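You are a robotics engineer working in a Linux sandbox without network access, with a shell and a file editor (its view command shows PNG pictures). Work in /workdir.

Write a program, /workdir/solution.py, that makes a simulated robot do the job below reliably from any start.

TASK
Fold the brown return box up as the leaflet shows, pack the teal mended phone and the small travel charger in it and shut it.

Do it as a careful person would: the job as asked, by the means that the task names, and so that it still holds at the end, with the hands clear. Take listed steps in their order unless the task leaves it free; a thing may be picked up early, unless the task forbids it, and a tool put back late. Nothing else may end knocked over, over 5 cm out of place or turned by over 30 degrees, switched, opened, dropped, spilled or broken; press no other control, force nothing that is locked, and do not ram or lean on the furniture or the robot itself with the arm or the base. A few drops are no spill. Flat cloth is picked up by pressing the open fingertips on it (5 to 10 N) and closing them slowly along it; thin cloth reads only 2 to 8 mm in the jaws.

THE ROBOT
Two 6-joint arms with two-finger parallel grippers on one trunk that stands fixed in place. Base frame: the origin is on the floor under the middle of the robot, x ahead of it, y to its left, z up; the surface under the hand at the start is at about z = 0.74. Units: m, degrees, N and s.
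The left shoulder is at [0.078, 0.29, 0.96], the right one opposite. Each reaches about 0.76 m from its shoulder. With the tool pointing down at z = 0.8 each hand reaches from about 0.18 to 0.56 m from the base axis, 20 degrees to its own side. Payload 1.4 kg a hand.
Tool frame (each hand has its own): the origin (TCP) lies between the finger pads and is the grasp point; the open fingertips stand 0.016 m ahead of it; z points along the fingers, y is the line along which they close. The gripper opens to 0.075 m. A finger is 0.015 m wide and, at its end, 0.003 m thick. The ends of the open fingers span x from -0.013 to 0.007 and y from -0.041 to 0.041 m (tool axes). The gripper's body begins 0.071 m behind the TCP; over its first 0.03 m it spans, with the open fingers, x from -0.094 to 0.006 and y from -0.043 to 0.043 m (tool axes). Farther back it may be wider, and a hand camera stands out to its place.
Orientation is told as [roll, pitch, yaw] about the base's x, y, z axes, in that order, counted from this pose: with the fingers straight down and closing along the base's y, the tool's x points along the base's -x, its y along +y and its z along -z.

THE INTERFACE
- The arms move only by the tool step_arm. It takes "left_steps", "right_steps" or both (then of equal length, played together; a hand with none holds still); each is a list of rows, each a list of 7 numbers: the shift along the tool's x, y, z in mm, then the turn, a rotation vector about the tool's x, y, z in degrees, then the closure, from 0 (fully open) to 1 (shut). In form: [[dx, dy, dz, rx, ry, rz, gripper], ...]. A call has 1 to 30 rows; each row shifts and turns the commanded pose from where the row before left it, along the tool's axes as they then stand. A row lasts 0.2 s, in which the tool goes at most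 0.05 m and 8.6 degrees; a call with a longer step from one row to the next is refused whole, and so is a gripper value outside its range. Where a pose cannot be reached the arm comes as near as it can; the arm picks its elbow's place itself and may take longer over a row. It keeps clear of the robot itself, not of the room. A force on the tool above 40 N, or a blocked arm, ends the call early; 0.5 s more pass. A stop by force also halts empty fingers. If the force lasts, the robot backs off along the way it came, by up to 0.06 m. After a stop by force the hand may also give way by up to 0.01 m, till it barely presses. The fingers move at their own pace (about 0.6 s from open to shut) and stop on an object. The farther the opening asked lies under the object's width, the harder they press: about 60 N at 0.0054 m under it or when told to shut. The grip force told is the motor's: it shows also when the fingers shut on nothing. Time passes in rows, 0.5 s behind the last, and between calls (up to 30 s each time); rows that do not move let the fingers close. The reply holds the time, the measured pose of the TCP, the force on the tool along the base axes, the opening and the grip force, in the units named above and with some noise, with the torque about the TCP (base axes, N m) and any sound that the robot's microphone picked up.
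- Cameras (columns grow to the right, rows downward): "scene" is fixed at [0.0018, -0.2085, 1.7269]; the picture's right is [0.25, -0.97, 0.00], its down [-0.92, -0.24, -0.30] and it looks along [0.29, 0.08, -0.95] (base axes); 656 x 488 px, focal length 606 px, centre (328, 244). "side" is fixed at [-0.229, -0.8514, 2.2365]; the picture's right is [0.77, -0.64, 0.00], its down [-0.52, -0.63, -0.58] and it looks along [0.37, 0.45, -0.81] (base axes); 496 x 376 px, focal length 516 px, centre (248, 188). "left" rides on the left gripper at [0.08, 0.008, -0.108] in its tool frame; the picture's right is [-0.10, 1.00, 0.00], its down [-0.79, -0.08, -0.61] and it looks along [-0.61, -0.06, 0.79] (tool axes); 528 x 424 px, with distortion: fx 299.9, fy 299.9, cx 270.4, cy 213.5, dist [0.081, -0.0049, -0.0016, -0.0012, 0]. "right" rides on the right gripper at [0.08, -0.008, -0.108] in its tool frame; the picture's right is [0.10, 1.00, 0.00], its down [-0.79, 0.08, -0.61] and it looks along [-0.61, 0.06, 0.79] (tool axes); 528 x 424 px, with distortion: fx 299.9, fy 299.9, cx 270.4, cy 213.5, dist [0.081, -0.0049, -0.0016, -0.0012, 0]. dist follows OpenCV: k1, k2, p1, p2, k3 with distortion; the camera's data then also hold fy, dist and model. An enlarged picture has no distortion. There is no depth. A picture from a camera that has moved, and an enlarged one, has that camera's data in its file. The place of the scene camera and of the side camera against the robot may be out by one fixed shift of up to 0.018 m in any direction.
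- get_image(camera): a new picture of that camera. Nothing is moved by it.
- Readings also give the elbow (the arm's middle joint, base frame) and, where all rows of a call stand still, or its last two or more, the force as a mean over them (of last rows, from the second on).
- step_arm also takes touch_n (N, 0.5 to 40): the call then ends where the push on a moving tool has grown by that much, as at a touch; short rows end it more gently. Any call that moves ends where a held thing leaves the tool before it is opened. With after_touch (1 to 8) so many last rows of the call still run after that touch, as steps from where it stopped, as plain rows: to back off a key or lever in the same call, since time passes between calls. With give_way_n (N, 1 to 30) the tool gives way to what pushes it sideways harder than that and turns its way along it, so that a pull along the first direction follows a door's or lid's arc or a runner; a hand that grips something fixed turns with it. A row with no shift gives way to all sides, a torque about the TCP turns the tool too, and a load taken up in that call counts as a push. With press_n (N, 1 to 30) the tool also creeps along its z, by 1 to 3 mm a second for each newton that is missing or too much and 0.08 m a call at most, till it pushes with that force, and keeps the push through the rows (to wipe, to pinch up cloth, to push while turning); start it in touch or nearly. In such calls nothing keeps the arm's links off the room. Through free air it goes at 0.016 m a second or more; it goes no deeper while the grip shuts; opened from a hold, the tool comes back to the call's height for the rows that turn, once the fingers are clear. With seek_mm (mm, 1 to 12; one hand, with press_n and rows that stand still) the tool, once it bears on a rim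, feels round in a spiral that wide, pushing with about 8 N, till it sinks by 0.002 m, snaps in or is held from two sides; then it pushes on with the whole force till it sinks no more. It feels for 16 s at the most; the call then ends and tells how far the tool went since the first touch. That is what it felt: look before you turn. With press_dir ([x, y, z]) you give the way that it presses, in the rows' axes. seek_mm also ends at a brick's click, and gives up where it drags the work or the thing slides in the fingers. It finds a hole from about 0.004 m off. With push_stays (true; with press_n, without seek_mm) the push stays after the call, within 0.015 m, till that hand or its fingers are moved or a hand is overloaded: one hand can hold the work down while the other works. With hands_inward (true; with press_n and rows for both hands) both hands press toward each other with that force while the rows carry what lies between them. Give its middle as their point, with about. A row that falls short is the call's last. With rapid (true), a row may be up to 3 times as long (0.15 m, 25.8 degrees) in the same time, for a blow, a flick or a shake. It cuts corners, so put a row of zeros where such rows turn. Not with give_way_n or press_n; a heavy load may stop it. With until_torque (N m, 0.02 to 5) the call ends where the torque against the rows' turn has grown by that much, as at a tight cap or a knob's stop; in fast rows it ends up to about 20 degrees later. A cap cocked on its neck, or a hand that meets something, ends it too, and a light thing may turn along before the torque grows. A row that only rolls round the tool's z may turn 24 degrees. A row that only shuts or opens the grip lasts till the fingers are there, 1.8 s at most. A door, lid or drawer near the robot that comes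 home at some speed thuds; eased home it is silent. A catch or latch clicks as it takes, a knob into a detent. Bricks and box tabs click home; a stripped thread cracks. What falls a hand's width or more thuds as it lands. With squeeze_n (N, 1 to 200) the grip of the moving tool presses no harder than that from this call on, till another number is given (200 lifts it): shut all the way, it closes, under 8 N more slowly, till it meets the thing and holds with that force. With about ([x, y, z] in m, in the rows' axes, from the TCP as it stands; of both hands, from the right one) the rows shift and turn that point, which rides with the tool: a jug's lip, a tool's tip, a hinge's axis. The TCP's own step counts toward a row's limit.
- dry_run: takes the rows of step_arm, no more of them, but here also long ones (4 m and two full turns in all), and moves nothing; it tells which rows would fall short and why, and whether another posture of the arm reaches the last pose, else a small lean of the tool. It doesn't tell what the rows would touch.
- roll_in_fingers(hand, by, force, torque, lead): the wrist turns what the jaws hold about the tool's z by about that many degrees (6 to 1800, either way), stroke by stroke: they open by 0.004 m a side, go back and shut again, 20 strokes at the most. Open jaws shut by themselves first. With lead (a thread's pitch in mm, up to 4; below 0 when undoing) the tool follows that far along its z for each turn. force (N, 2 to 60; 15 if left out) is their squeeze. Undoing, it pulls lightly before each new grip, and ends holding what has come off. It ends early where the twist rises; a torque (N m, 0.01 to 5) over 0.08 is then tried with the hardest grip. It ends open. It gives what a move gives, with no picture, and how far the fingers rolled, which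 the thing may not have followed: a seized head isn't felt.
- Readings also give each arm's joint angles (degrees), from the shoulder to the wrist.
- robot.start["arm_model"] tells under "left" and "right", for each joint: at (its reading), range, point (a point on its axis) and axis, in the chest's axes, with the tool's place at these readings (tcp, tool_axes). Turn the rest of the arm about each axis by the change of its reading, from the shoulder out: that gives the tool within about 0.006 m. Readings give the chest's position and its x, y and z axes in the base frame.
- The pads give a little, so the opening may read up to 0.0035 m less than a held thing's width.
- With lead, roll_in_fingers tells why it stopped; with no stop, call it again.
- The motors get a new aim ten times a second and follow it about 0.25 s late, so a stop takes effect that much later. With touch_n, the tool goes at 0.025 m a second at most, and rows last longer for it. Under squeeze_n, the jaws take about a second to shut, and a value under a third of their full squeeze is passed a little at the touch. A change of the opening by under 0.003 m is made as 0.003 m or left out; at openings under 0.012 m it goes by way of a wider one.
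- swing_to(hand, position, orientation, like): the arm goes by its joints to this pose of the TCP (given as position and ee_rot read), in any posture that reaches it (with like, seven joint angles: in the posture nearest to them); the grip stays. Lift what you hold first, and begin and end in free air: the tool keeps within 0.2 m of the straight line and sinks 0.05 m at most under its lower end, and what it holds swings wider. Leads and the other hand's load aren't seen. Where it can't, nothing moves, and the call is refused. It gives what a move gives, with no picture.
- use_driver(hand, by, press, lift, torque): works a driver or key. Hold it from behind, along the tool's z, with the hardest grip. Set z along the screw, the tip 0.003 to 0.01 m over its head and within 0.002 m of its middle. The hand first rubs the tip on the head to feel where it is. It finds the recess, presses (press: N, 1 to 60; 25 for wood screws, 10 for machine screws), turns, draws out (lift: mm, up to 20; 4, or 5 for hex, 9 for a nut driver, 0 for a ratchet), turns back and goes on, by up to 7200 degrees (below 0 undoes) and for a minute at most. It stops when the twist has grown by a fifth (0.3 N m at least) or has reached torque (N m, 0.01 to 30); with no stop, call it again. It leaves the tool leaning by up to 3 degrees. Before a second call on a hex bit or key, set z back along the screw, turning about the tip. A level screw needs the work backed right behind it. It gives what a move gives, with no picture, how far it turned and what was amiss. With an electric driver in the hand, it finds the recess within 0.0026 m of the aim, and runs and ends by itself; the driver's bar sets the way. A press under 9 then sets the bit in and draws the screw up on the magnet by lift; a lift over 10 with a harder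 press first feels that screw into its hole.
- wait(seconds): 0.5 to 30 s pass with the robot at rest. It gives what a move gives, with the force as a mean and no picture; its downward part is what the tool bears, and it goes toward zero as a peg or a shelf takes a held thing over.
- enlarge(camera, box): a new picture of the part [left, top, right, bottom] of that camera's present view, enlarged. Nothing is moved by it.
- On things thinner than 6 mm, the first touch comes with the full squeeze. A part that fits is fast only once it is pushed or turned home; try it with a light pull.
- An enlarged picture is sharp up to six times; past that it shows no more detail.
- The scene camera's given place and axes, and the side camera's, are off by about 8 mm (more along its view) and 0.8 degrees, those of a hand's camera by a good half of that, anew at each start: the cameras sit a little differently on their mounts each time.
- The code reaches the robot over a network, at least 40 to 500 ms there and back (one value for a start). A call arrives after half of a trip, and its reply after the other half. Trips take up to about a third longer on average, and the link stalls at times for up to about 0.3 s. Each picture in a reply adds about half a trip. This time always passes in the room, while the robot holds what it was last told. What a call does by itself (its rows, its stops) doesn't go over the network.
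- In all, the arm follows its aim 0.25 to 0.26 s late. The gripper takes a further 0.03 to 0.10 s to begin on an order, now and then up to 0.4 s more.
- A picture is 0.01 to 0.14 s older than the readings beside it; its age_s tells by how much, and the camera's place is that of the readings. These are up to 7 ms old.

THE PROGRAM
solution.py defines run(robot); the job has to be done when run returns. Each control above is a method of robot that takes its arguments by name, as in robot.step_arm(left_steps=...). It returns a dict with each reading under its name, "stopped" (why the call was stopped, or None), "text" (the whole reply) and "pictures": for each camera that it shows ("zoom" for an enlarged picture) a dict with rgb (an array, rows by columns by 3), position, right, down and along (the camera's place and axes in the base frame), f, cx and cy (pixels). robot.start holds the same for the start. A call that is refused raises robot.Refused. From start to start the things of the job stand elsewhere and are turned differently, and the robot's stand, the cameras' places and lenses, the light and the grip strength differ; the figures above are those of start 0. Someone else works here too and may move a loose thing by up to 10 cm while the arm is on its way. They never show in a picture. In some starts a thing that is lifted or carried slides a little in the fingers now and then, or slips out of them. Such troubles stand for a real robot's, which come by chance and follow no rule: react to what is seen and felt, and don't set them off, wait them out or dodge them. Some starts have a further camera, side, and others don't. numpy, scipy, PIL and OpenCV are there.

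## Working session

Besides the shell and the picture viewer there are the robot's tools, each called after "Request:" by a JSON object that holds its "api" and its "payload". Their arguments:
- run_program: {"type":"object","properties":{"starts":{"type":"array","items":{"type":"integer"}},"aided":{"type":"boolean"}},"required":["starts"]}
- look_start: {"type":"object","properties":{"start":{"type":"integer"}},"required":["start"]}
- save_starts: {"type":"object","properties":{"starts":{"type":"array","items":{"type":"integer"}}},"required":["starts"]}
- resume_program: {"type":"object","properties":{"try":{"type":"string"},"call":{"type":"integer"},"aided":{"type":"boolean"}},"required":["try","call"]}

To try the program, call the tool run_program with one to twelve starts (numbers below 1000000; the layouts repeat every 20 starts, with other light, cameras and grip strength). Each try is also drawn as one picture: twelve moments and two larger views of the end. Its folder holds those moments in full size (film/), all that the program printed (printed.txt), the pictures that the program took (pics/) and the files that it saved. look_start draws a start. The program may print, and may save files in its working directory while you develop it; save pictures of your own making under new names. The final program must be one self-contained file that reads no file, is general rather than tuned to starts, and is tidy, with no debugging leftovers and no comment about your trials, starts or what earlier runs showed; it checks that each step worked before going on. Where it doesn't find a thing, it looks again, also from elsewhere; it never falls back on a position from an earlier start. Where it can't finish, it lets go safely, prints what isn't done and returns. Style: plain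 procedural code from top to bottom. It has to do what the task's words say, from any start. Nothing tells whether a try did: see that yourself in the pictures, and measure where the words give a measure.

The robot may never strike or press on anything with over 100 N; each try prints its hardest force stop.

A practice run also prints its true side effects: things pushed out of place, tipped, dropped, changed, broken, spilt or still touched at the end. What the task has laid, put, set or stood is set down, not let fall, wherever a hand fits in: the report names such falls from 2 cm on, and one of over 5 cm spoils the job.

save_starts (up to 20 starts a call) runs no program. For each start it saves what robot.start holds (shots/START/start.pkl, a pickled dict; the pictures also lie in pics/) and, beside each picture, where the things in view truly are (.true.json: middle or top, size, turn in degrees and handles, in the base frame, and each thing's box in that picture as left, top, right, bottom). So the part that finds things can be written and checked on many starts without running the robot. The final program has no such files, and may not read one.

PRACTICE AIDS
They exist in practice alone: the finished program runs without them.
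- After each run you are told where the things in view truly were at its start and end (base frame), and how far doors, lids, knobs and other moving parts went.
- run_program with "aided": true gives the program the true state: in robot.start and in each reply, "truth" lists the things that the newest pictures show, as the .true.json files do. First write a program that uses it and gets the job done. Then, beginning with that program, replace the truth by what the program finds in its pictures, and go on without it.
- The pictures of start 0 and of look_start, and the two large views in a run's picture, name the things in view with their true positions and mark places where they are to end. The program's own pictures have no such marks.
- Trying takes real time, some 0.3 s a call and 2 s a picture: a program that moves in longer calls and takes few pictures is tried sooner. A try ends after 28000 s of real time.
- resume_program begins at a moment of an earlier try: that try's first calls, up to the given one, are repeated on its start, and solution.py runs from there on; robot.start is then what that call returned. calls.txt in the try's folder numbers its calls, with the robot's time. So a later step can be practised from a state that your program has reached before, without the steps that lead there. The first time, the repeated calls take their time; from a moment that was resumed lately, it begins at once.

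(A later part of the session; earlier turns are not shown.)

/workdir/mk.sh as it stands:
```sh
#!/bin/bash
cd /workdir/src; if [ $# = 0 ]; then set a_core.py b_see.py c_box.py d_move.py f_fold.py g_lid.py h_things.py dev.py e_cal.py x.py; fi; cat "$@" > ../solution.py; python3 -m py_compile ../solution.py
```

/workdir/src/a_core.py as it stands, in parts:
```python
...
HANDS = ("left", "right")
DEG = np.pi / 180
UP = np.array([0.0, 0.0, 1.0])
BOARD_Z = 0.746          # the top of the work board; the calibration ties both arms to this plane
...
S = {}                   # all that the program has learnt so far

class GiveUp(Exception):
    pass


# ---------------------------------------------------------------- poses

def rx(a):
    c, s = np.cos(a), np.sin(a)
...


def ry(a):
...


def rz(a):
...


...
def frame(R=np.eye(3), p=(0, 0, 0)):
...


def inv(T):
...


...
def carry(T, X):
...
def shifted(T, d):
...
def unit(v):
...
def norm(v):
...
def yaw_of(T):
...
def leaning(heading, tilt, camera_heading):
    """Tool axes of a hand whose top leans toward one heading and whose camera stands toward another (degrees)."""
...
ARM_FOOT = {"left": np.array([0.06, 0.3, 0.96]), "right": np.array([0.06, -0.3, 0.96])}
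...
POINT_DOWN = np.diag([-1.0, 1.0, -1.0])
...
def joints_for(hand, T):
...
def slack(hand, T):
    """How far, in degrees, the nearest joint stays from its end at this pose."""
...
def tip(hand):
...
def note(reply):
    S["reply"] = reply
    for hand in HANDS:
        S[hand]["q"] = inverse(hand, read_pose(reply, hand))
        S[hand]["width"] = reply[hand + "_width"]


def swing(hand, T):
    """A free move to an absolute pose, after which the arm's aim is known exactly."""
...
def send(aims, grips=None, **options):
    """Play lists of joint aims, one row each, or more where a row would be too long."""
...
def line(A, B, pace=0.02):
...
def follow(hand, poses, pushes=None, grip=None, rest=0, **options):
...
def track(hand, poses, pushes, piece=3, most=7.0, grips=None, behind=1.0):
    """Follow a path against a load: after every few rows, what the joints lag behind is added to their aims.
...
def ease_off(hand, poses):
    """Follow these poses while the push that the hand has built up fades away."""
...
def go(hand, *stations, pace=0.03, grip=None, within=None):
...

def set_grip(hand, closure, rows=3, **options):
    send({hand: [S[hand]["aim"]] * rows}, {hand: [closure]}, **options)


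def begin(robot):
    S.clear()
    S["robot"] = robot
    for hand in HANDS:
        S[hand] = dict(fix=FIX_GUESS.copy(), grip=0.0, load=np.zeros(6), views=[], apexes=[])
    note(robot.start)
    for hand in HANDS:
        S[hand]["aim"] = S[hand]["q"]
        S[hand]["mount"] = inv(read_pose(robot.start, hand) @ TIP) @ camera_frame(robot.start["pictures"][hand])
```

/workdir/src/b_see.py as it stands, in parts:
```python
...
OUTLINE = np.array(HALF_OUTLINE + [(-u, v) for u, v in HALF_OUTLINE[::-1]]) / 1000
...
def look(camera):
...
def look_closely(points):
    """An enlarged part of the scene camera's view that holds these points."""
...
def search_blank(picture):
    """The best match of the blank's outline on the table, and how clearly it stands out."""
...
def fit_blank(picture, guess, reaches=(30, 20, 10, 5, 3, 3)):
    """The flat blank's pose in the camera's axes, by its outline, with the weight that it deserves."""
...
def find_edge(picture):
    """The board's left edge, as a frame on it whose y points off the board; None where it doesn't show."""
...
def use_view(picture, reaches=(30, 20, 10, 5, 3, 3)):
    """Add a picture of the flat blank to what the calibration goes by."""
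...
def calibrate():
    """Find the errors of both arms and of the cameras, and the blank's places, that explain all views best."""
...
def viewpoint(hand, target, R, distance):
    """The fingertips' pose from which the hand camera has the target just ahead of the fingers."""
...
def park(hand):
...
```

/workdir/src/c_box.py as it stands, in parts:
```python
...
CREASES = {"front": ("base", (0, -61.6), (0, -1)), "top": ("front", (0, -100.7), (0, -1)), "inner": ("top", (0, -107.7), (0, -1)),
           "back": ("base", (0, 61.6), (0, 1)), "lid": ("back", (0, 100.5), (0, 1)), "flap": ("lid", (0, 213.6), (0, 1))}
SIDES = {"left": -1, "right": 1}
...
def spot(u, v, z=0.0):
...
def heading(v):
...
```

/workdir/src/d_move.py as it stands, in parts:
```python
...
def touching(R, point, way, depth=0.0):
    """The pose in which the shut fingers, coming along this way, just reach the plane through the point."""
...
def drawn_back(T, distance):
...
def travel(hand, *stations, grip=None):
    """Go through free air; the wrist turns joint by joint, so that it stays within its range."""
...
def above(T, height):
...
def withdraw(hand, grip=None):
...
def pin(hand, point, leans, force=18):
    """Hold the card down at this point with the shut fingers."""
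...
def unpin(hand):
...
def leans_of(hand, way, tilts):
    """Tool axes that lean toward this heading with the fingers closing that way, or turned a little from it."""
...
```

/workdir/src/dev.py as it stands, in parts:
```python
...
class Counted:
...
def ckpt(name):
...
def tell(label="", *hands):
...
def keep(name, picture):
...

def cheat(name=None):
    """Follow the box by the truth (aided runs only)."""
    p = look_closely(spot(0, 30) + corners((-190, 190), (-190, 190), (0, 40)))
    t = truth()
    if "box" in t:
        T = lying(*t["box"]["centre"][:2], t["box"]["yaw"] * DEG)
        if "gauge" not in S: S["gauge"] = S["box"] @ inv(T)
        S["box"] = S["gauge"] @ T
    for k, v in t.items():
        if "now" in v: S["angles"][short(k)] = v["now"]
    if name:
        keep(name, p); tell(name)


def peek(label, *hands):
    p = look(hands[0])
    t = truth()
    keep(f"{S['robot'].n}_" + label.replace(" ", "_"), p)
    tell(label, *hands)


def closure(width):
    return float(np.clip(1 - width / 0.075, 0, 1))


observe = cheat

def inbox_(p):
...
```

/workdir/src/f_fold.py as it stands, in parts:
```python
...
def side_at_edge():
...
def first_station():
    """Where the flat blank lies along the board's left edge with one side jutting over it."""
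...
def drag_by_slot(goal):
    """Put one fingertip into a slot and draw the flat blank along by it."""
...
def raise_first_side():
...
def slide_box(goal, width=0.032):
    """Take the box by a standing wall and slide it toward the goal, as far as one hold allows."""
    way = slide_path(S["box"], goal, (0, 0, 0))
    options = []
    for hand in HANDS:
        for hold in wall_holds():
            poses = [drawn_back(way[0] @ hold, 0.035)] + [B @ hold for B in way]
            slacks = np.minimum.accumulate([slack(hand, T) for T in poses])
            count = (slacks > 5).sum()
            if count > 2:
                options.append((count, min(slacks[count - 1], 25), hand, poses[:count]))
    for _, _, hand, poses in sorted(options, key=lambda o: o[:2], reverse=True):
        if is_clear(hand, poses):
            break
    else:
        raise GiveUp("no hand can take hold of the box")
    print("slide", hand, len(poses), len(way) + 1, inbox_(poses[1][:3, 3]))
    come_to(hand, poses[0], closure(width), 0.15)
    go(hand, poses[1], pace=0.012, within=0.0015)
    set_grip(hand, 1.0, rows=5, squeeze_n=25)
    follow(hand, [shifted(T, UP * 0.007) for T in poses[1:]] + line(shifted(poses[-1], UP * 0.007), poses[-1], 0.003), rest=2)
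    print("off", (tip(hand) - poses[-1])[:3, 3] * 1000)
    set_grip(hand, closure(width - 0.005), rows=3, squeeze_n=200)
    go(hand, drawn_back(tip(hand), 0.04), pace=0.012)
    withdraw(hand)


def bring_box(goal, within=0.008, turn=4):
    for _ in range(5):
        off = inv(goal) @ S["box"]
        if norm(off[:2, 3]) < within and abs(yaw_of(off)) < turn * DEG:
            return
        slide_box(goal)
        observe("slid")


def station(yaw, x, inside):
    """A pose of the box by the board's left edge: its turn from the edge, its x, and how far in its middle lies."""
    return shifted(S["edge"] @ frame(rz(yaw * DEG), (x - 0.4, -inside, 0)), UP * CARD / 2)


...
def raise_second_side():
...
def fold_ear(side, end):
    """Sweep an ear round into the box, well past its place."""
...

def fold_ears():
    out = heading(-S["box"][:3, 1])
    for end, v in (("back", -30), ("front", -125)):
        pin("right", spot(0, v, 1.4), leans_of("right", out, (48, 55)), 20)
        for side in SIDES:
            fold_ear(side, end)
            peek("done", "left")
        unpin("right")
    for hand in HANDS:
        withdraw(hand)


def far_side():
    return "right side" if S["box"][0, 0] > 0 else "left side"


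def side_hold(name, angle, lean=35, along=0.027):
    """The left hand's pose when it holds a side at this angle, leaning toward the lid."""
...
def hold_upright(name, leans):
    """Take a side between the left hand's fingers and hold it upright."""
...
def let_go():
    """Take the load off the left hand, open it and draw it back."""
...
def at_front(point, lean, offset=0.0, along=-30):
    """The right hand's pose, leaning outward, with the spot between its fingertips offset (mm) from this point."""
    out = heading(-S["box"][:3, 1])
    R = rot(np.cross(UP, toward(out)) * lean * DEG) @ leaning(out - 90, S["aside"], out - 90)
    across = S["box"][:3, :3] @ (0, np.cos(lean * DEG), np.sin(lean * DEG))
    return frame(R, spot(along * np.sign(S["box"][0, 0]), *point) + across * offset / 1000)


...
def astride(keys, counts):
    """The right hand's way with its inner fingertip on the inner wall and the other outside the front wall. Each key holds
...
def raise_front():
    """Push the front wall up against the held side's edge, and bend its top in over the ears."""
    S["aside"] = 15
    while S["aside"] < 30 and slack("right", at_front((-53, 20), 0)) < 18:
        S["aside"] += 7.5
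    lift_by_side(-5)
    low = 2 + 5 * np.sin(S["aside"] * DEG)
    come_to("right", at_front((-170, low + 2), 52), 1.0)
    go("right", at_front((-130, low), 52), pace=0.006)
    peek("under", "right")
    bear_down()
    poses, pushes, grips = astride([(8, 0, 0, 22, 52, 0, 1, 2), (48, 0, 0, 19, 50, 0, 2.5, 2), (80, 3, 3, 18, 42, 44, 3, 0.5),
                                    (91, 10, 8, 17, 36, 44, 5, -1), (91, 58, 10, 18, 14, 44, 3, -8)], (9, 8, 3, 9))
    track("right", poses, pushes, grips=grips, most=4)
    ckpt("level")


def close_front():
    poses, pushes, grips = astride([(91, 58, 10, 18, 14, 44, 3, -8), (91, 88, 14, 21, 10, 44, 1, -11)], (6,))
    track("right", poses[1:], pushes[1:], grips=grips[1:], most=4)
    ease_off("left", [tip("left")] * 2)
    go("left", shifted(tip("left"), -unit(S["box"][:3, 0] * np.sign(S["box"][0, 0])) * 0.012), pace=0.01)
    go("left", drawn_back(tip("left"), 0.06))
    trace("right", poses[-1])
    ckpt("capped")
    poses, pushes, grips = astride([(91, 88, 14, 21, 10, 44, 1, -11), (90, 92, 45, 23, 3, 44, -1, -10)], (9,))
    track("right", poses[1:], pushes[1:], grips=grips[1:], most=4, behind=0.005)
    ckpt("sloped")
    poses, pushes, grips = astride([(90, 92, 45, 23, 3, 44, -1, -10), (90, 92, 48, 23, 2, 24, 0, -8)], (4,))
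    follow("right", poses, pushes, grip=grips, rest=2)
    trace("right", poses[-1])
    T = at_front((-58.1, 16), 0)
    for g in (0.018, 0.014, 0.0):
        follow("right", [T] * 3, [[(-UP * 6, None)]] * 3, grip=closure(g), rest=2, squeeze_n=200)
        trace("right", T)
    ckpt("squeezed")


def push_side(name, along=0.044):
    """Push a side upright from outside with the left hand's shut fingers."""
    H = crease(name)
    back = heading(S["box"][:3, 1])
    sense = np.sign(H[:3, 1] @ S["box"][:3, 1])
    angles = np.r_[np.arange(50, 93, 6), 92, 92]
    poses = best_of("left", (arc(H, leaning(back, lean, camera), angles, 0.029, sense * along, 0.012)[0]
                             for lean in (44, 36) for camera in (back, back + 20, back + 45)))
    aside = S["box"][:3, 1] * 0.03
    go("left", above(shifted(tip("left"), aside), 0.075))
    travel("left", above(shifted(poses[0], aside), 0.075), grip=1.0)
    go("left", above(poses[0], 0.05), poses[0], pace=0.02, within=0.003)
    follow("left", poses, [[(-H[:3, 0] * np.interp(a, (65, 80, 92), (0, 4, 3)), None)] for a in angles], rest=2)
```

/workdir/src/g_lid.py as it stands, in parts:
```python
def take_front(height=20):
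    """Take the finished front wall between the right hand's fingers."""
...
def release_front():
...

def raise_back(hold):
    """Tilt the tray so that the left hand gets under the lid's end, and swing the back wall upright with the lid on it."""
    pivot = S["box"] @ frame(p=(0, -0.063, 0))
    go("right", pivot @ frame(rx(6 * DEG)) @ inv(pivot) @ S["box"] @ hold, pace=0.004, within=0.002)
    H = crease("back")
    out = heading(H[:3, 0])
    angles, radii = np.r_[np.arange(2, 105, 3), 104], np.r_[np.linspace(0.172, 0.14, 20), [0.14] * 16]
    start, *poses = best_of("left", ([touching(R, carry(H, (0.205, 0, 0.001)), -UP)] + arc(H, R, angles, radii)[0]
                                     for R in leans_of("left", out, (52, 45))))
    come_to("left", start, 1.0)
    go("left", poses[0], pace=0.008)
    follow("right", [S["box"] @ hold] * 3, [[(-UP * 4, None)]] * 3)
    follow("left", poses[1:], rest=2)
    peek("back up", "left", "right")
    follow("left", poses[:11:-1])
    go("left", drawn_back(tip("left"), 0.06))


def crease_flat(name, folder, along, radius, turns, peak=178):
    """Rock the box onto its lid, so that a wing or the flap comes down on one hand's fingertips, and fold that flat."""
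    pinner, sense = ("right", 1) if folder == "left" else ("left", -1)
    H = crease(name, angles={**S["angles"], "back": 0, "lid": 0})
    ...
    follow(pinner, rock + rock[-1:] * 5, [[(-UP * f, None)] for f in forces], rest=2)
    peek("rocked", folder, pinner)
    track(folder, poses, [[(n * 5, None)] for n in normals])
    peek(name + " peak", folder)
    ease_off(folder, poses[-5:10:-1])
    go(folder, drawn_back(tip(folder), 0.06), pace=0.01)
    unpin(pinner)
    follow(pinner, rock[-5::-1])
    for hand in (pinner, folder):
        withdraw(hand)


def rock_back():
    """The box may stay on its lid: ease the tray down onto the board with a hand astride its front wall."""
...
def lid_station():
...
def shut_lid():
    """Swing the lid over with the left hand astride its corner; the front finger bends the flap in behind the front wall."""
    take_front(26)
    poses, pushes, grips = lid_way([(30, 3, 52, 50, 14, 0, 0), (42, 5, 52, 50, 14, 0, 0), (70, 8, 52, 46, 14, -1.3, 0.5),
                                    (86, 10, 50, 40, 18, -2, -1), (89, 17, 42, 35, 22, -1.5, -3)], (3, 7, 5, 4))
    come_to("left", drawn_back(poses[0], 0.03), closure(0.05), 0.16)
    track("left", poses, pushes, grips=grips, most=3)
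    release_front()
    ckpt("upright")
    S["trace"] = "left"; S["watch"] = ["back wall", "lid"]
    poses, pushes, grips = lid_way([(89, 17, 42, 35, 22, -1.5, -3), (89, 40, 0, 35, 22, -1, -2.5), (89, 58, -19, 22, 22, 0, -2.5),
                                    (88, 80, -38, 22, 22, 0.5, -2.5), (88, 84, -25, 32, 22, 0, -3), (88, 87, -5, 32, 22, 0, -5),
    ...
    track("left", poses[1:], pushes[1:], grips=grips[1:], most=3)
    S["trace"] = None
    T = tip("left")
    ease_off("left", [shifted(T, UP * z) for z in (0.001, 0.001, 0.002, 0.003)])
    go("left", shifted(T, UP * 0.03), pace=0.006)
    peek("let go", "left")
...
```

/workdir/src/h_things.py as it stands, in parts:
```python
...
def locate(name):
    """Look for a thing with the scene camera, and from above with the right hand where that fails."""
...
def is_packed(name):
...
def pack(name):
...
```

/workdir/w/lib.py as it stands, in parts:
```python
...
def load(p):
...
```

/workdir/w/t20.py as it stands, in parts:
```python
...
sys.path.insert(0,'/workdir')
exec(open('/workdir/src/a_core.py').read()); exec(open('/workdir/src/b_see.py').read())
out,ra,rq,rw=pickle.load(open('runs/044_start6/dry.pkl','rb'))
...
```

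View /workdir/start0/pics/000_scene.png

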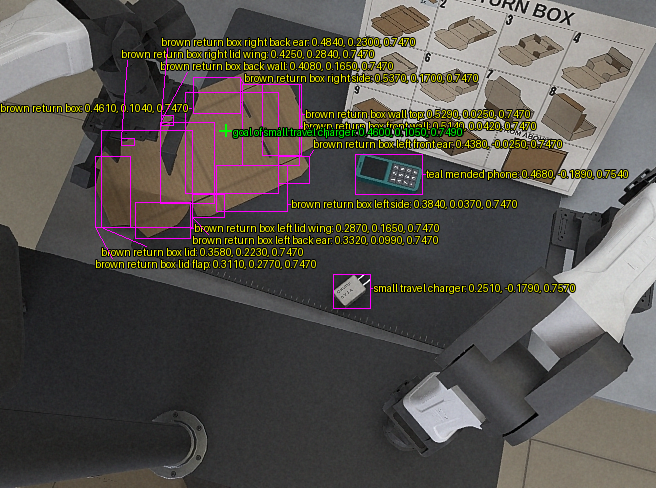

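```bash
cd /workdir; cp -r src src_078; python3 - <<'E'
import re
p='src/a_core.py'; s=open(p).read()
s=s.replace('''    S["reply"] = reply
    for hand in HANDS:''','''    S["reply"] = reply
    S["clicks"] = S.get("clicks", 0) + "".join(re.findall(r"heard:.*", reply["text"])).count("click")
    for hand in HANDS:''')
s=s.replace('''def set_grip(hand''','''def closure(width):
    return float(np.clip(1 - width / 0.075, 0, 1))


def set_grip(hand''')
s=s.replace('''load=np.zeros(6), views=[], apexes=[])''','''load=np.zeros(6), astray=True, views=[], apexes=[])''')
open(p,'w').write(s)

p='src/dev.py'; s=open(p).read()
s=s.replace('''def closure(width):
    return float(np.clip(1 - width / 0.075, 0, 1))


''','')
s=s.replace('''def peek(label, *hands):
''','''def peek(label, *hands):
    if not any(w in label for w in S.get("peeks", [])): return
''')
s=s.replace('''def cheat(name=None):''','''def cheat(name="seen"):''')
s=s.replace('''        keep(name, p); tell(name)''','''        keep(f"{S['robot'].n:04d}_" + name.replace(" ", "_"), p); tell(f"{S['robot'].n} {name}:")''')
open(p,'w').write(s)

p='src/f_fold.py'; s=open(p).read()
a=s.index('def close_front():'); b=s.index('def push_side(')
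s=s[:a]+'''def roll_front():
    """Press the wall's top down over the ears, and squeeze the inner wall against the outer one."""
    poses, pushes, grips = astride([(91, 58, 10, 18, 14, 44, 3, -8), (91, 80, 14, 20, 10, 44, 1, -9)], (6,))
    track("right", poses[1:], pushes[1:], grips=grips[1:], most=3)
    ease_off("left", [tip("left")] * 2)
    go("left", shifted(tip("left"), -S["box"][:3, 0] * 0.012), pace=0.01)
    go("left", drawn_back(tip("left"), 0.06))
    peek("capped", "right")
    way = line(tip("right"), at_front((-58.1, 12), 0), 0.003)
    track("right", way, [[(-UP * 4, None)]] * len(way), most=4)
    peek("sloped", "right")
    ease_off("right", [tip("right")] * 2)
    for force in (14, 40):
        set_grip("right", 1.0, rows=8, squeeze_n=force)
        if S["right"]["width"] < 0.0105:
            break
    else:
        raise GiveUp("the inner wall does not go down")
    if force > 14:
        set_grip("right", closure(0.013), rows=4, squeeze_n=14)
        set_grip("right", 1.0, rows=6, squeeze_n=14)
    peek("squeezed", "right")


def press_tabs_home():
    """While the right hand keeps the double wall shut, the left presses on its top till the tabs click into the slots."""
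    held = tip("right")
    along = unit(np.cross(held[:3, 1], UP))
    along *= np.sign(along @ S["box"][:3, 0])
    middle = held[:3, 3] + along * ((S["box"][:3, 3] - held[:3, 3]) @ along)
    inward, clicks = np.cross(UP, along), S["clicks"]
    for off in (0.0, -0.0025, 0.0025):
        ridge = np.r_[(middle + along * 0.052 + inward * off)[:2], BOARD_Z + 0.0415]
        T = touching(leaning(heading(along) + 75, 45, heading(along) + 180), ridge, -UP)
        go("left", above(shifted(tip("left"), inward * 0.03), 0.09))
        travel("left", above(shifted(T, inward * 0.05), 0.09), grip=1.0)
        go("left", shifted(T, UP * 0.008), pace=0.015, within=0.0015)
        follow("left", line(tip("left"), T, 0.003) + [T] * 3, [[(-UP * f, None)] for f in np.linspace(0, 8, len(line(tip("left"), T, 0.003)) + 3)], rest=1)
        for hand, force in (("left", 16), ("left", 24), ("right", 7), ("left", 29), ("right", 13), ("left", 33), ("right", 18)):
            if tip("left")[2, 3] < T[2, 3] - 0.013:
                break
            follow(hand, [T if hand == "left" else held] * 2, [[(-UP * force, None)]] * 2, rest=1)
            peek(f"press {hand} {force}", "left", "right")
        ease_off("right", [held] * 2)
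        unpin("left")
        if S["clicks"] > clicks:
            return True
    return False


'''+s[b:]
s+='''

def fold_front():
    hold_upright("right side", (35, 30))
    raise_front()
    let_go()
    push_side("left side")
    ckpt("pushed")
    roll_front()
    ckpt("squeezed")
    S["locked"] = press_tabs_home()
    withdraw("left")
    release_front()
'''
s=s.replace('''def fold_ears():
    out = heading(-S["box"][:3, 1])
    for end, v in (("back", -30), ("front", -125)):
        pin("right", spot(0, v, 1.4), leans_of("right", out, (48, 55)), 20)
        for side in SIDES:
            fold_ear(side, end)
            peek("done", "left")
        unpin("right")
    for hand in HANDS:
        withdraw(hand)
''','''def open_ears():
    return [(side, end) for end, least in (("back", 84), ("front", 78)) for side in SIDES if S["angles"][f"{side} {end} ear"] < least]


def fold_ears():
    ears = open_ears()
    for end, v in (("back", -30), ("front", -125)):
        sides = [side for side in SIDES if (side, end) in ears]
        if sides:
            pin("right", spot(0, v, 1.4), leans_of("right", heading(-S["box"][:3, 1]), (48, 55)), 20)
            for side in sides:
                fold_ear(side, end)
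            unpin("right")
    for hand in HANDS:
        withdraw(hand)
''')
a=s.index('def bring_box('); b=s.index('def station(')
s=s[:a]+'''def is_at(goal, within, turn):
    off = inv(goal) @ S["box"]
    return norm(off[:2, 3]) < within and abs(yaw_of(off)) < turn * DEG


def bring_box(goal, within=0.008, turn=4):
    until("move the box", lambda: is_at(goal, within, turn), lambda: slide_box(goal), 5)


'''+s[b:]
s=s.replace('''def far_side():
    return "right side" if S["box"][0, 0] > 0 else "left side"


''','')
s=s.replace('''spot(along * np.sign(S["box"][0, 0]), *point)''','''spot(along, *point)''')
s=s.replace('''    ckpt("level")\n''','')
s=s.replace('''    print("slide", hand, len(poses), len(way) + 1, inbox_(poses[1][:3, 3]))\n''','''    print("   slide", hand, len(poses), len(way) + 1, inbox_(poses[1][:3, 3]))\n''')
s=s.replace('''    print("off", (tip(hand) - poses[-1])[:3, 3] * 1000)\n''','')
open(p,'w').write(s)

p='src/g_lid.py'; s=open(p).read()
s=s.replace('''    ckpt("upright")
    S["trace"] = "left"; S["watch"] = ["back wall", "lid"]
''','').replace('''    S["trace"] = None\n''','')
s=s.replace('''def raise_back(hold):''','''def raise_back():''').replace('''    pivot = S["box"] @ frame(p=(0, -0.063, 0))
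''','''    hold = take_front()
    pivot = S["box"] @ frame(p=(0, -0.063, 0))
''').replace('''    go("left", drawn_back(tip("left"), 0.06))


def crease_flat''','''    go("left", drawn_back(tip("left"), 0.06))
    release_front()
    withdraw("left")


def crease_flat''')
s=s.replace('''    for hand in (pinner, folder):
        withdraw(hand)
''','''    for hand in (pinner, folder):
        withdraw(hand)
    rock_back()
''')
open(p,'w').write(s)

p='src/d_move.py'; s=open(p).read()
s+='''

def clear_hands():
    """Take the load off both hands, let go of the box and park them."""
    for hand in HANDS:
        if S[hand]["astray"] or norm(tip(hand)[:3, 3] - park(hand)[:3, 3]) > 0.03:
            for step in (lambda: ease_off(hand, [tip(hand)] * 2),
                         lambda: set_grip(hand, closure(S[hand]["width"] + 0.014 * (S[hand]["width"] > 0.001)), squeeze_n=200),
                         lambda: go(hand, drawn_back(tip(hand), 0.04), pace=0.01),
                         lambda: go(hand, above(tip(hand), 0.12), pace=0.015),
                         lambda: withdraw(hand)):
                try:
                    step()
                except GiveUp:
                    continue


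def until(what, done, step, tries=3):
    """Do a step and look at the outcome, again where it has not worked."""
    for _ in range(tries):
        if done():
            return
        try:
            step()
        except GiveUp as trouble:
            print(f"Could not {what} this time: {trouble}")
            clear_hands()
        observe(what)
    if not done():
        raise Unfinished(f"could not {what}")
'''
open(p,'w').write(s)
p='src/a_core.py'; s=open(p).read()
s=s.replace('''class GiveUp(Exception):
    pass
''','''class GiveUp(Exception):
    """One try at a step has failed."""


class Unfinished(Exception):
    """The job cannot be finished."""
''')
open(p,'w').write(s)
E
cat > src/e_cal.py <<'E'


# ---------------------------------------------------------------- getting one's bearings

# Views of the blank for a hand camera: the hand's pitch, roll and turn (degrees), and the distance.
SURVEY = [(5, 0, 0, .36), (0, 0, 60, .3), (25, 25, 50, .26), (30, 0, 0, .2), (25, -25, -50, .26), (0, 0, -60, .28), (0, 0, 0, .22)]


def look_at_blank():
    return look_closely(carry(S["box"], np.c_[OUTLINE * 1.1, 0 * OUTLINE[:, 0]]))


def find_blank():
    for _ in range(3):
        S["scene"] = look("scene")
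        _, S["box"] = search_blank(S["scene"])
        S["spells"].append(S["box"])
        if use_view(look_at_blank()):
            return calibrate()
        S["spells"].pop()
    raise Unfinished("the flat box is not to be seen")


def blank_has_stayed():
    fit = fit_blank(look_at_blank(), S["box"])
    if fit is None:
        return False
    moved = inv(S["scene_views"][-1]["seen"]) @ fit[0]
    shift = S["scene_views"][-1]["pose"][:3, :3] @ (fit[0] - S["scene_views"][-1]["seen"])[:3, 3]
    sight = unit(S["box"][:3, 3] - S["scene"]["pose"][:3, 3])
    return norm(np.cross(shift, sight)) < 0.002 and abs(yaw_of(moved)) < 1 * DEG


def survey(hand):
    middle = carry(S["box"], (0, 0.02, 0))
    way = np.arctan2(*(middle - ARM_FOOT[hand])[1::-1])
    for i, (pitch, roll, turn, distance) in enumerate(SURVEY):
        turns = (rz(way) @ ry(-(pitch + more) * DEG) @ rx(roll * DEG) @ POINT_DOWN @ rz(turn * DEG) for more in range(0, 40, 5))
        T = next((T for T in (viewpoint(hand, middle, R, distance) for R in turns) if slack(hand, T) > 3), None)
        if T is not None:
            a, b = S[hand]["aim"], joints_for(hand, T)
            send({hand: list(np.linspace(a, b, int(np.abs(b - a).max() / (6 * DEG)) + 2)[1:]) + [b] * 2})
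            if use_view(look(hand)) and len(S[hand]["views"]) == 1:
                calibrate()
    go(hand, shifted(tip(hand), UP * 0.08), park(hand))


def get_bearings():
    """Find the blank and the board's edge, and calibrate both arms on views of the blank."""
    S.update(spells=[], scene_views=[], errors=np.zeros(42), angles=dict.fromkeys(CREASES, 0.0))
    for hand in HANDS:
        swing(hand, park(hand))
    find_blank()
    for hand in HANDS:
        for _ in range(3):
            S[hand]["views"] = []
            survey(hand)
            if blank_has_stayed() and len(S[hand]["views"]) > 3:
                break
            print("   again", hand, len(S[hand]["views"]))
            S[hand]["views"] = []
            find_blank()
        else:
            raise Unfinished(f"the {hand} hand's camera does not show the box")
    r = calibrate()
    S["calibrated"] = True
    S["edge"] = find_edge(S["scene"])
    print("cal", round(np.sqrt((r ** 2).mean()), 2), round(np.abs(r).max(), 1), [(len(S[h]["views"]), len(S[h]["apexes"])) for h in HANDS], "edge", S["edge"][1, 3].round(3), round(yaw_of(S["edge"]) / DEG))
E
cat > src/i_run.py <<'E'


# ---------------------------------------------------------------- the job

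def bent(name, least):
    return lambda: S["angles"][name] >= least


def first_side():
    goal = first_station()
    until("lay the blank by the board's edge", lambda: is_by_edge(goal), lambda: drag_by_slot(goal), 4)
    raise_first_side()


def is_by_edge(goal):
    off = inv(goal) @ S["box"]
    return abs(off[0, 3]) < 0.009 and abs(off[1, 3]) < 0.03 and abs(yaw_of(off)) < 7 * DEG


def second_side():
    bring_box(station(-90, 0.37, 0.045) if side_at_edge() == "left" else station(90, 0.4, 0.045))
    raise_second_side()


def front_station():
    return station(0, 0.345, max(0.072, S["edge"][1, 3] - 0.2))


def ears():
    bring_box(front_station(), 0.012)
    fold_ears()


def front():
    bring_box(front_station(), 0.015, 5)
    fold_front()


def back():
    bring_box(station(0, 0.345, max(0.175, S["edge"][1, 3] - 0.14)), 0.015, 6)
    raise_back()


def flap():
    bring_box(station(0, 0.345, max(0.18, S["edge"][1, 3] - 0.14)), 0.02, 10)
    crease_flat("flap", "left", 0, 0.023, (0, -12, -24), 143)


def wing(side):
    bring_box(station(86, 0.455, max(0.13, S["edge"][1, 3] - 0.14)), 0.018, 8)
    if side == "left":
        crease_flat("left wing", "right", 0.008, 0.022, (0, 12, 24), 174)
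    else:
        crease_flat("right wing", "left", 0.008, 0.022, (0, 12, -12), 174)


def packing(name):
    bring_box(lid_station(), 0.02, 8)
    pack(name)
    S[name] = locate(name)


def lid():
    bring_box(lid_station(), 0.02, 8)
    shut_lid()


STEPS = [
    ("first", lambda: max(S["angles"]["left side"], S["angles"]["right side"]) > 52, first_side),
    ("second", lambda: min(S["angles"]["left side"], S["angles"]["right side"]) > 52, second_side),
    ("ears", lambda: not open_ears(), ears),
    ("front", lambda: S.get("locked"), front),
    ("back", bent("back", 25), back),
    ("flap", bent("flap", 55), flap),
    ("left wing", bent("left wing", 70), lambda: wing("left")),
    ("right wing", bent("right wing", 70), lambda: wing("right")),
    ("phone", lambda: "phone" in S and is_packed("phone"), lambda: packing("phone")),
    ("charger", lambda: "charger" in S and is_packed("charger"), lambda: packing("charger")),
    ("lid", bent("lid", 80), lid)]


def job(first=None, last=None, tries=2):
    names = [s[0] for s in STEPS]
    try:
        for what, done, step in STEPS[names.index(first) if first else 0:names.index(last) + 1 if last else None]:
            until(what, done, step, tries if what != "front" else 1)
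            ckpt(what.replace(" ", "_"))
    except Unfinished as trouble:
        print("NOT DONE:", trouble)
E
cat > src/x.py <<'E'


def run(robot):
    begin(Counted(robot))
    S["peeks"] = ["capped", "sloped", "squeezed", "press"]
    get_bearings()
    cheat("flat")
    ckpt("cal")
    job()
E
sed -i 's/h_things.py dev.py e_cal.py x.py/h_things.py dev.py e_cal.py i_run.py x.py/' mk.sh; ./mk.sh; python3 - <<'E'
import pickle
d=pickle.load(open('/workdir/w/lay.pkl','rb'))
print(type(d), (list(d.items())[:2] if isinstance(d,dict) else d[:2]))
E
cat shots/0/pics/*scene*.true.json 2>/dev/null | head -c 600; ls shots/0 shots/0/*
```

```text
<class 'dict'> [(0, {'brown return box': {'name': 'brown return box', 'centre': [0.461, 0.104, 0.747], 'size': [0.163, 0.123, 0.003], 'yaw': 41.0, 'tilt': 0, 'foot_top_z': [0.746, 0.749], 'box': [158, 139, 316, 269]}, 'teal mended phone': {'name': 'teal mended phone', 'centre': [0.468, -0.189, 0.754], 'size': [0.112, 0.046, 0.017], 'yaw': 89.0, 'tilt': 0, 'foot_top_z': [0.746, 0.763], 'box': [-2, 220, 65, 260]}, 'brown return box inside': {'name': 'brown return box inside', 'top': [0.46, 0.105, 0.749], 'size': [0.136, 0.086], 'yaw': 41.0}, 'small travel charger': {'name': 'small travel charger', 'centre': [0.251, -0.179, 0.757], 'size': [0.062, 0.032, 0.023], 'yaw': -36.0, 'tilt': 0, 'foot_top_z': [0.746, 0.769]}, 'brown return box left lid wing': {'name': 'brown return box left lid wing', 'centre': [0.287, 0.165, 0.747], 'handles': [[0.275, 0.166, 0.747]], 'moves': 'turns', 'axis': [-0.65, 0.76, 0.0], 'pivot': [0.3, 0.172, 0.747], 'now': 0.0, 'shut_open': [90.0, 0.0], 'box': [246, 15, 326, 114]}, 'brown return box left back ear': {'name': 'brown return box left back ear', 'centre': [0.332, 0.099, 0.747], 'handles': [[0.327, 0.116,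 0.747]], 'moves': 'turns', 'axis': [0.76, 0.65, 0.0], 'pivot': [0.346, 0.081, 0.747], 'now': 0.0, 'shut_open': [90.0, 0.0], 'box': [191, 92, 245, 141]}, 'brown return box lid': {'name': 'brown return box lid', 'centre': [0.358, 0.223, 0.747], 'moves': 'turns', 'axis': [0.76, 0.65, 0.0], 'pivot': [0.395, 0.18, 0.747], 'now': -0.0, 'shut_open': [90.0, 0.0], 'box': [248, 23, 420, 201]}, 'brown return box back wall': {'name': 'brown return box back wall', 'centre': [0.408, 0.165, 0.747], 'moves': 'turns', 'axis': [0.76, 0.65, 0.0], 'pivot': [0.42, 0.15, 0.747], 'now': -0.0, 'shut_open': [90.0, 0.0], 'box': [221, 114, 339, 221]}, 'brown return box lid flap': {'name': 'brown return box lid flap', 'centre': [0.311, 0.277, 0.747], 'handles': [[0.306, 0.283, 0.747]], 'moves': 'turns', 'axis': [0.76, 0.65, 0.0], 'pivot': [0.321, 0.265, 0.747], 'now': -0.0, 'shut_open': [90.0, 0.0], 'box': [334, 9, 439, 138]}, 'brown return box left side': {'name': 'brown return box left side', 'centre': [0.384, 0.037, 0.747], 'moves': 'turns', 'axis': [-0.65, 0.76, 0.0], 'pivot': [0.399, 0.05, 0.747], 'now': -0.0, 'shut_open': [90.0, 0.0], 'box': [131, 116, 220, 206]}, 'brown return box right lid wing': {'name': 'brown return box right lid wing', 'centre': [0.425, 0.284, 0.747], 'handles': [[0.426, 0.296, 0.747]], 'moves': 'turns', 'axis': [0.65, -0.76, 0.0], 'pivot': [0.416, 0.273, 0.747], 'now': 0.0, 'shut_open': [90.0, 0.0], 'box': [340, 145, 415, 201]}, 'brown return box right back ear': {'name': 'brown return box right back ear', 'centre': [0.484, 0.23, 0.747], 'handles': [[0.471, 0.24, 0.747]], 'moves': 'turns', 'axis': [0.76, 0.65, 0.0], 'pivot': [0.5, 0.214, 0.747], 'now': 0.0, 'shut_open': [90.0, 0.0], 'box': [315, 202, 348, 236]}, 'brown return box left front ear': {'name': 'brown return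 box left front ear', 'centre': [0.438, -0.025, 0.747], 'handles': [[0.456, -0.033, 0.747]], 'moves': 'turns', 'axis': [-0.76, -0.65, 0.0], 'pivot': [0.422, -0.007, 0.747], 'now': -0.0, 'shut_open': [90.0, 0.0], 'box': [118, 188, 158, 227]}, 'brown return box right side': {'name': 'brown return box right side', 'centre': [0.537, 0.17, 0.747], 'moves': 'turns', 'axis': [0.65, -0.76, 0.0], 'pivot': [0.522, 0.157, 0.747], 'now': 0.0, 'shut_open': [90.0, 0.0], 'box': [255, 222, 332, 280]}, 'brown return box front wall': {'name': 'brown return box front wall', 'centre': [0.514, 0.042, 0.747], 'moves': 'turns', 'axis': [-0.76, -0.65, 0.0], 'pivot': [0.501, 0.057, 0.747], 'now': -0.0, 'shut_open': [90.0, 0.0], 'box': [140, 206, 253, 283]}, 'brown return box wall top': {'name': 'brown return box wall top', 'centre': [0.529, 0.025, 0.747], 'moves': 'turns', 'axis': [-0.76, -0.65, 0.0], 'pivot': [0.526, 0.027, 0.747], 'now': 0.0, 'shut_open': [90.0, 0.0], 'box': [196, 257, 234, 283]}}), (1, {'brown return box': {'name': 'brown return box', 'centre': [0.468, 0.18, 0.747], 'size': [0.163, 0.123, 0.003], 'yaw': -55.0, 'tilt': 0, 'foot_top_z': [0.746, 0.749], 'box': [22, 203, 144, 299]}, 'teal mended phone': {'name': 'teal mended phone', 'centre': [0.472, -0.236, 0.754], 'size': [0.112, 0.046, 0.017], 'yaw': 148.0, 'tilt': 0, 'foot_top_z': [0.746, 0.763]}, 'brown return box inside': {'name': 'brown return box inside', 'top': [0.469, 0.181, 0.749], 'size': [0.136, 0.086], 'yaw': -55.0}, 'small travel charger': {'name': 'small travel charger', 'centre': [0.416, -0.12, 0.757], 'size': [0.062, 0.032, 0.023], 'yaw': -45.0, 'tilt': 0, 'foot_top_z': [0.746, 0.769]}, 'brown return box left side': {'name': 'brown return box left side', 'centre': [0.41, 0.263, 0.747], 'moves': 'turns', 'axis':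 [0.82, 0.57, 0.0], 'pivot': [0.421, 0.247, 0.747], 'now': -0.0, 'shut_open': [90.0, 0.0], 'box': [89, 186, 162, 242]}, 'brown return box left front ear': {'name': 'brown return box left front ear', 'centre': [0.342, 0.215, 0.747], 'handles': [[0.332, 0.198, 0.747]], 'moves': 'turns', 'axis': [-0.57, 0.82, 0.0], 'pivot': [0.362, 0.23, 0.747], 'now': -0.0, 'shut_open': [90.0, 0.0], 'box': [48, 163, 105, 204]}, 'brown return box left back ear': {'name': 'brown return box left back ear', 'centre': [0.476, 0.309, 0.747], 'handles': [[0.494, 0.312, 0.747]], 'moves': 'turns', 'axis': [0.57, -0.82, 0.0], 'pivot': [0.457, 0.297, 0.747], 'now': 0.0, 'shut_open': [90.0, 0.0]}, 'brown return box left lid wing': {'name': 'brown return box left lid wing', 'centre': [0.546, 0.346, 0.747], 'handles': [[0.548, 0.358, 0.747]], 'moves': 'turns', 'axis': [0.82, 0.57, 0.0], 'pivot': [0.552, 0.333, 0.747], 'now': 0.0, 'shut_open': [90.0, 0.0], 'box': [204, 273, 247, 308]}, 'brown return box front wall': {'name': 'brown return box front wall', 'centre': [0.401, 0.133, 0.747], 'moves': 'turns', 'axis': [-0.57, 0.82, 0.0], 'pivot': [0.417, 0.145, 0.747], 'now': -0.0, 'shut_open': [90.0, 0.0], 'box': [-2, 179, 87, 266]}, 'brown return box back wall': {'name': 'brown return box back wall', 'centre': [0.534, 0.227, 0.747], 'moves': 'turns', 'axis': [0.57, -0.82, 0.0], 'pivot': [0.518, 0.215, 0.747], 'now': -0.0, 'shut_open': [90.0, 0.0]}, 'brown return box wall top': {'name': 'brown return box wall top', 'centre': [0.382, 0.12, 0.747], 'moves': 'turns', 'axis': [-0.57, 0.82, 0.0], 'pivot': [0.385, 0.122, 0.747], 'now': 0.0, 'shut_open': [90.0, 0.0], 'box': [-2, 178, 53, 243]}, 'brown return box inner wall': {'name': 'brown return box inner wall', 'centre': [0.364, 0.107, 0.747], 'handles': [[0.355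, 0.101, 0.747]], 'moves': 'turns', 'axis': [-0.57, 0.82, 0.0], 'pivot': [0.38, 0.118, 0.747], 'now': 0.0, 'shut_open': [90.0, 0.0], 'box': [-2, 157, 48, 234]}, 'brown return box lid': {'name': 'brown return box lid', 'centre': [0.596, 0.27, 0.747], 'moves': 'turns', 'axis': [0.57, -0.82, 0.0], 'pivot': [0.55, 0.238, 0.747], 'now': -0.0, 'shut_open': [90.0, 0.0], 'box': [203, 285, 241, 333]}})]
{"time_s": 0.0, "things": [{"name": "brown return box", "centre": [0.461, 0.104, 0.747], "size": [0.163, 0.123, 0.003], "yaw": 41.0, "tilt": 0, "foot_top_z": [0.746, 0.749], "box": [185, 92, 278, 193]}, {"name": "teal mended phone", "centre": [0.468, -0.189, 0.754], "size": [0.112, 0.046, 0.017], "yaw": 89.0, "tilt": 0, "foot_top_z": [0.746, 0.763], "box": [355, 154, 422, 194]}, {"name": "brown return box inside", "top": [0.46, 0.105, 0.749], "size": [0.136, 0.086], "yaw": 41.0}, {"name": "small travel charger", "centre": [0.251, -0.179, 0.757], "size": [0.062, 0.032, 0.023], "yaw": -36.0, "tishots/0/start.pkl

shots/0:
pics
start.pkl

shots/0/pics:
000_left.json
000_left.png
000_left.true.json
000_right.json
000_right.png
000_right.true.json
000_scene.json
000_scene.png
000_scene.true.json
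000_side.json
000_side.png
000_side.true.json
```

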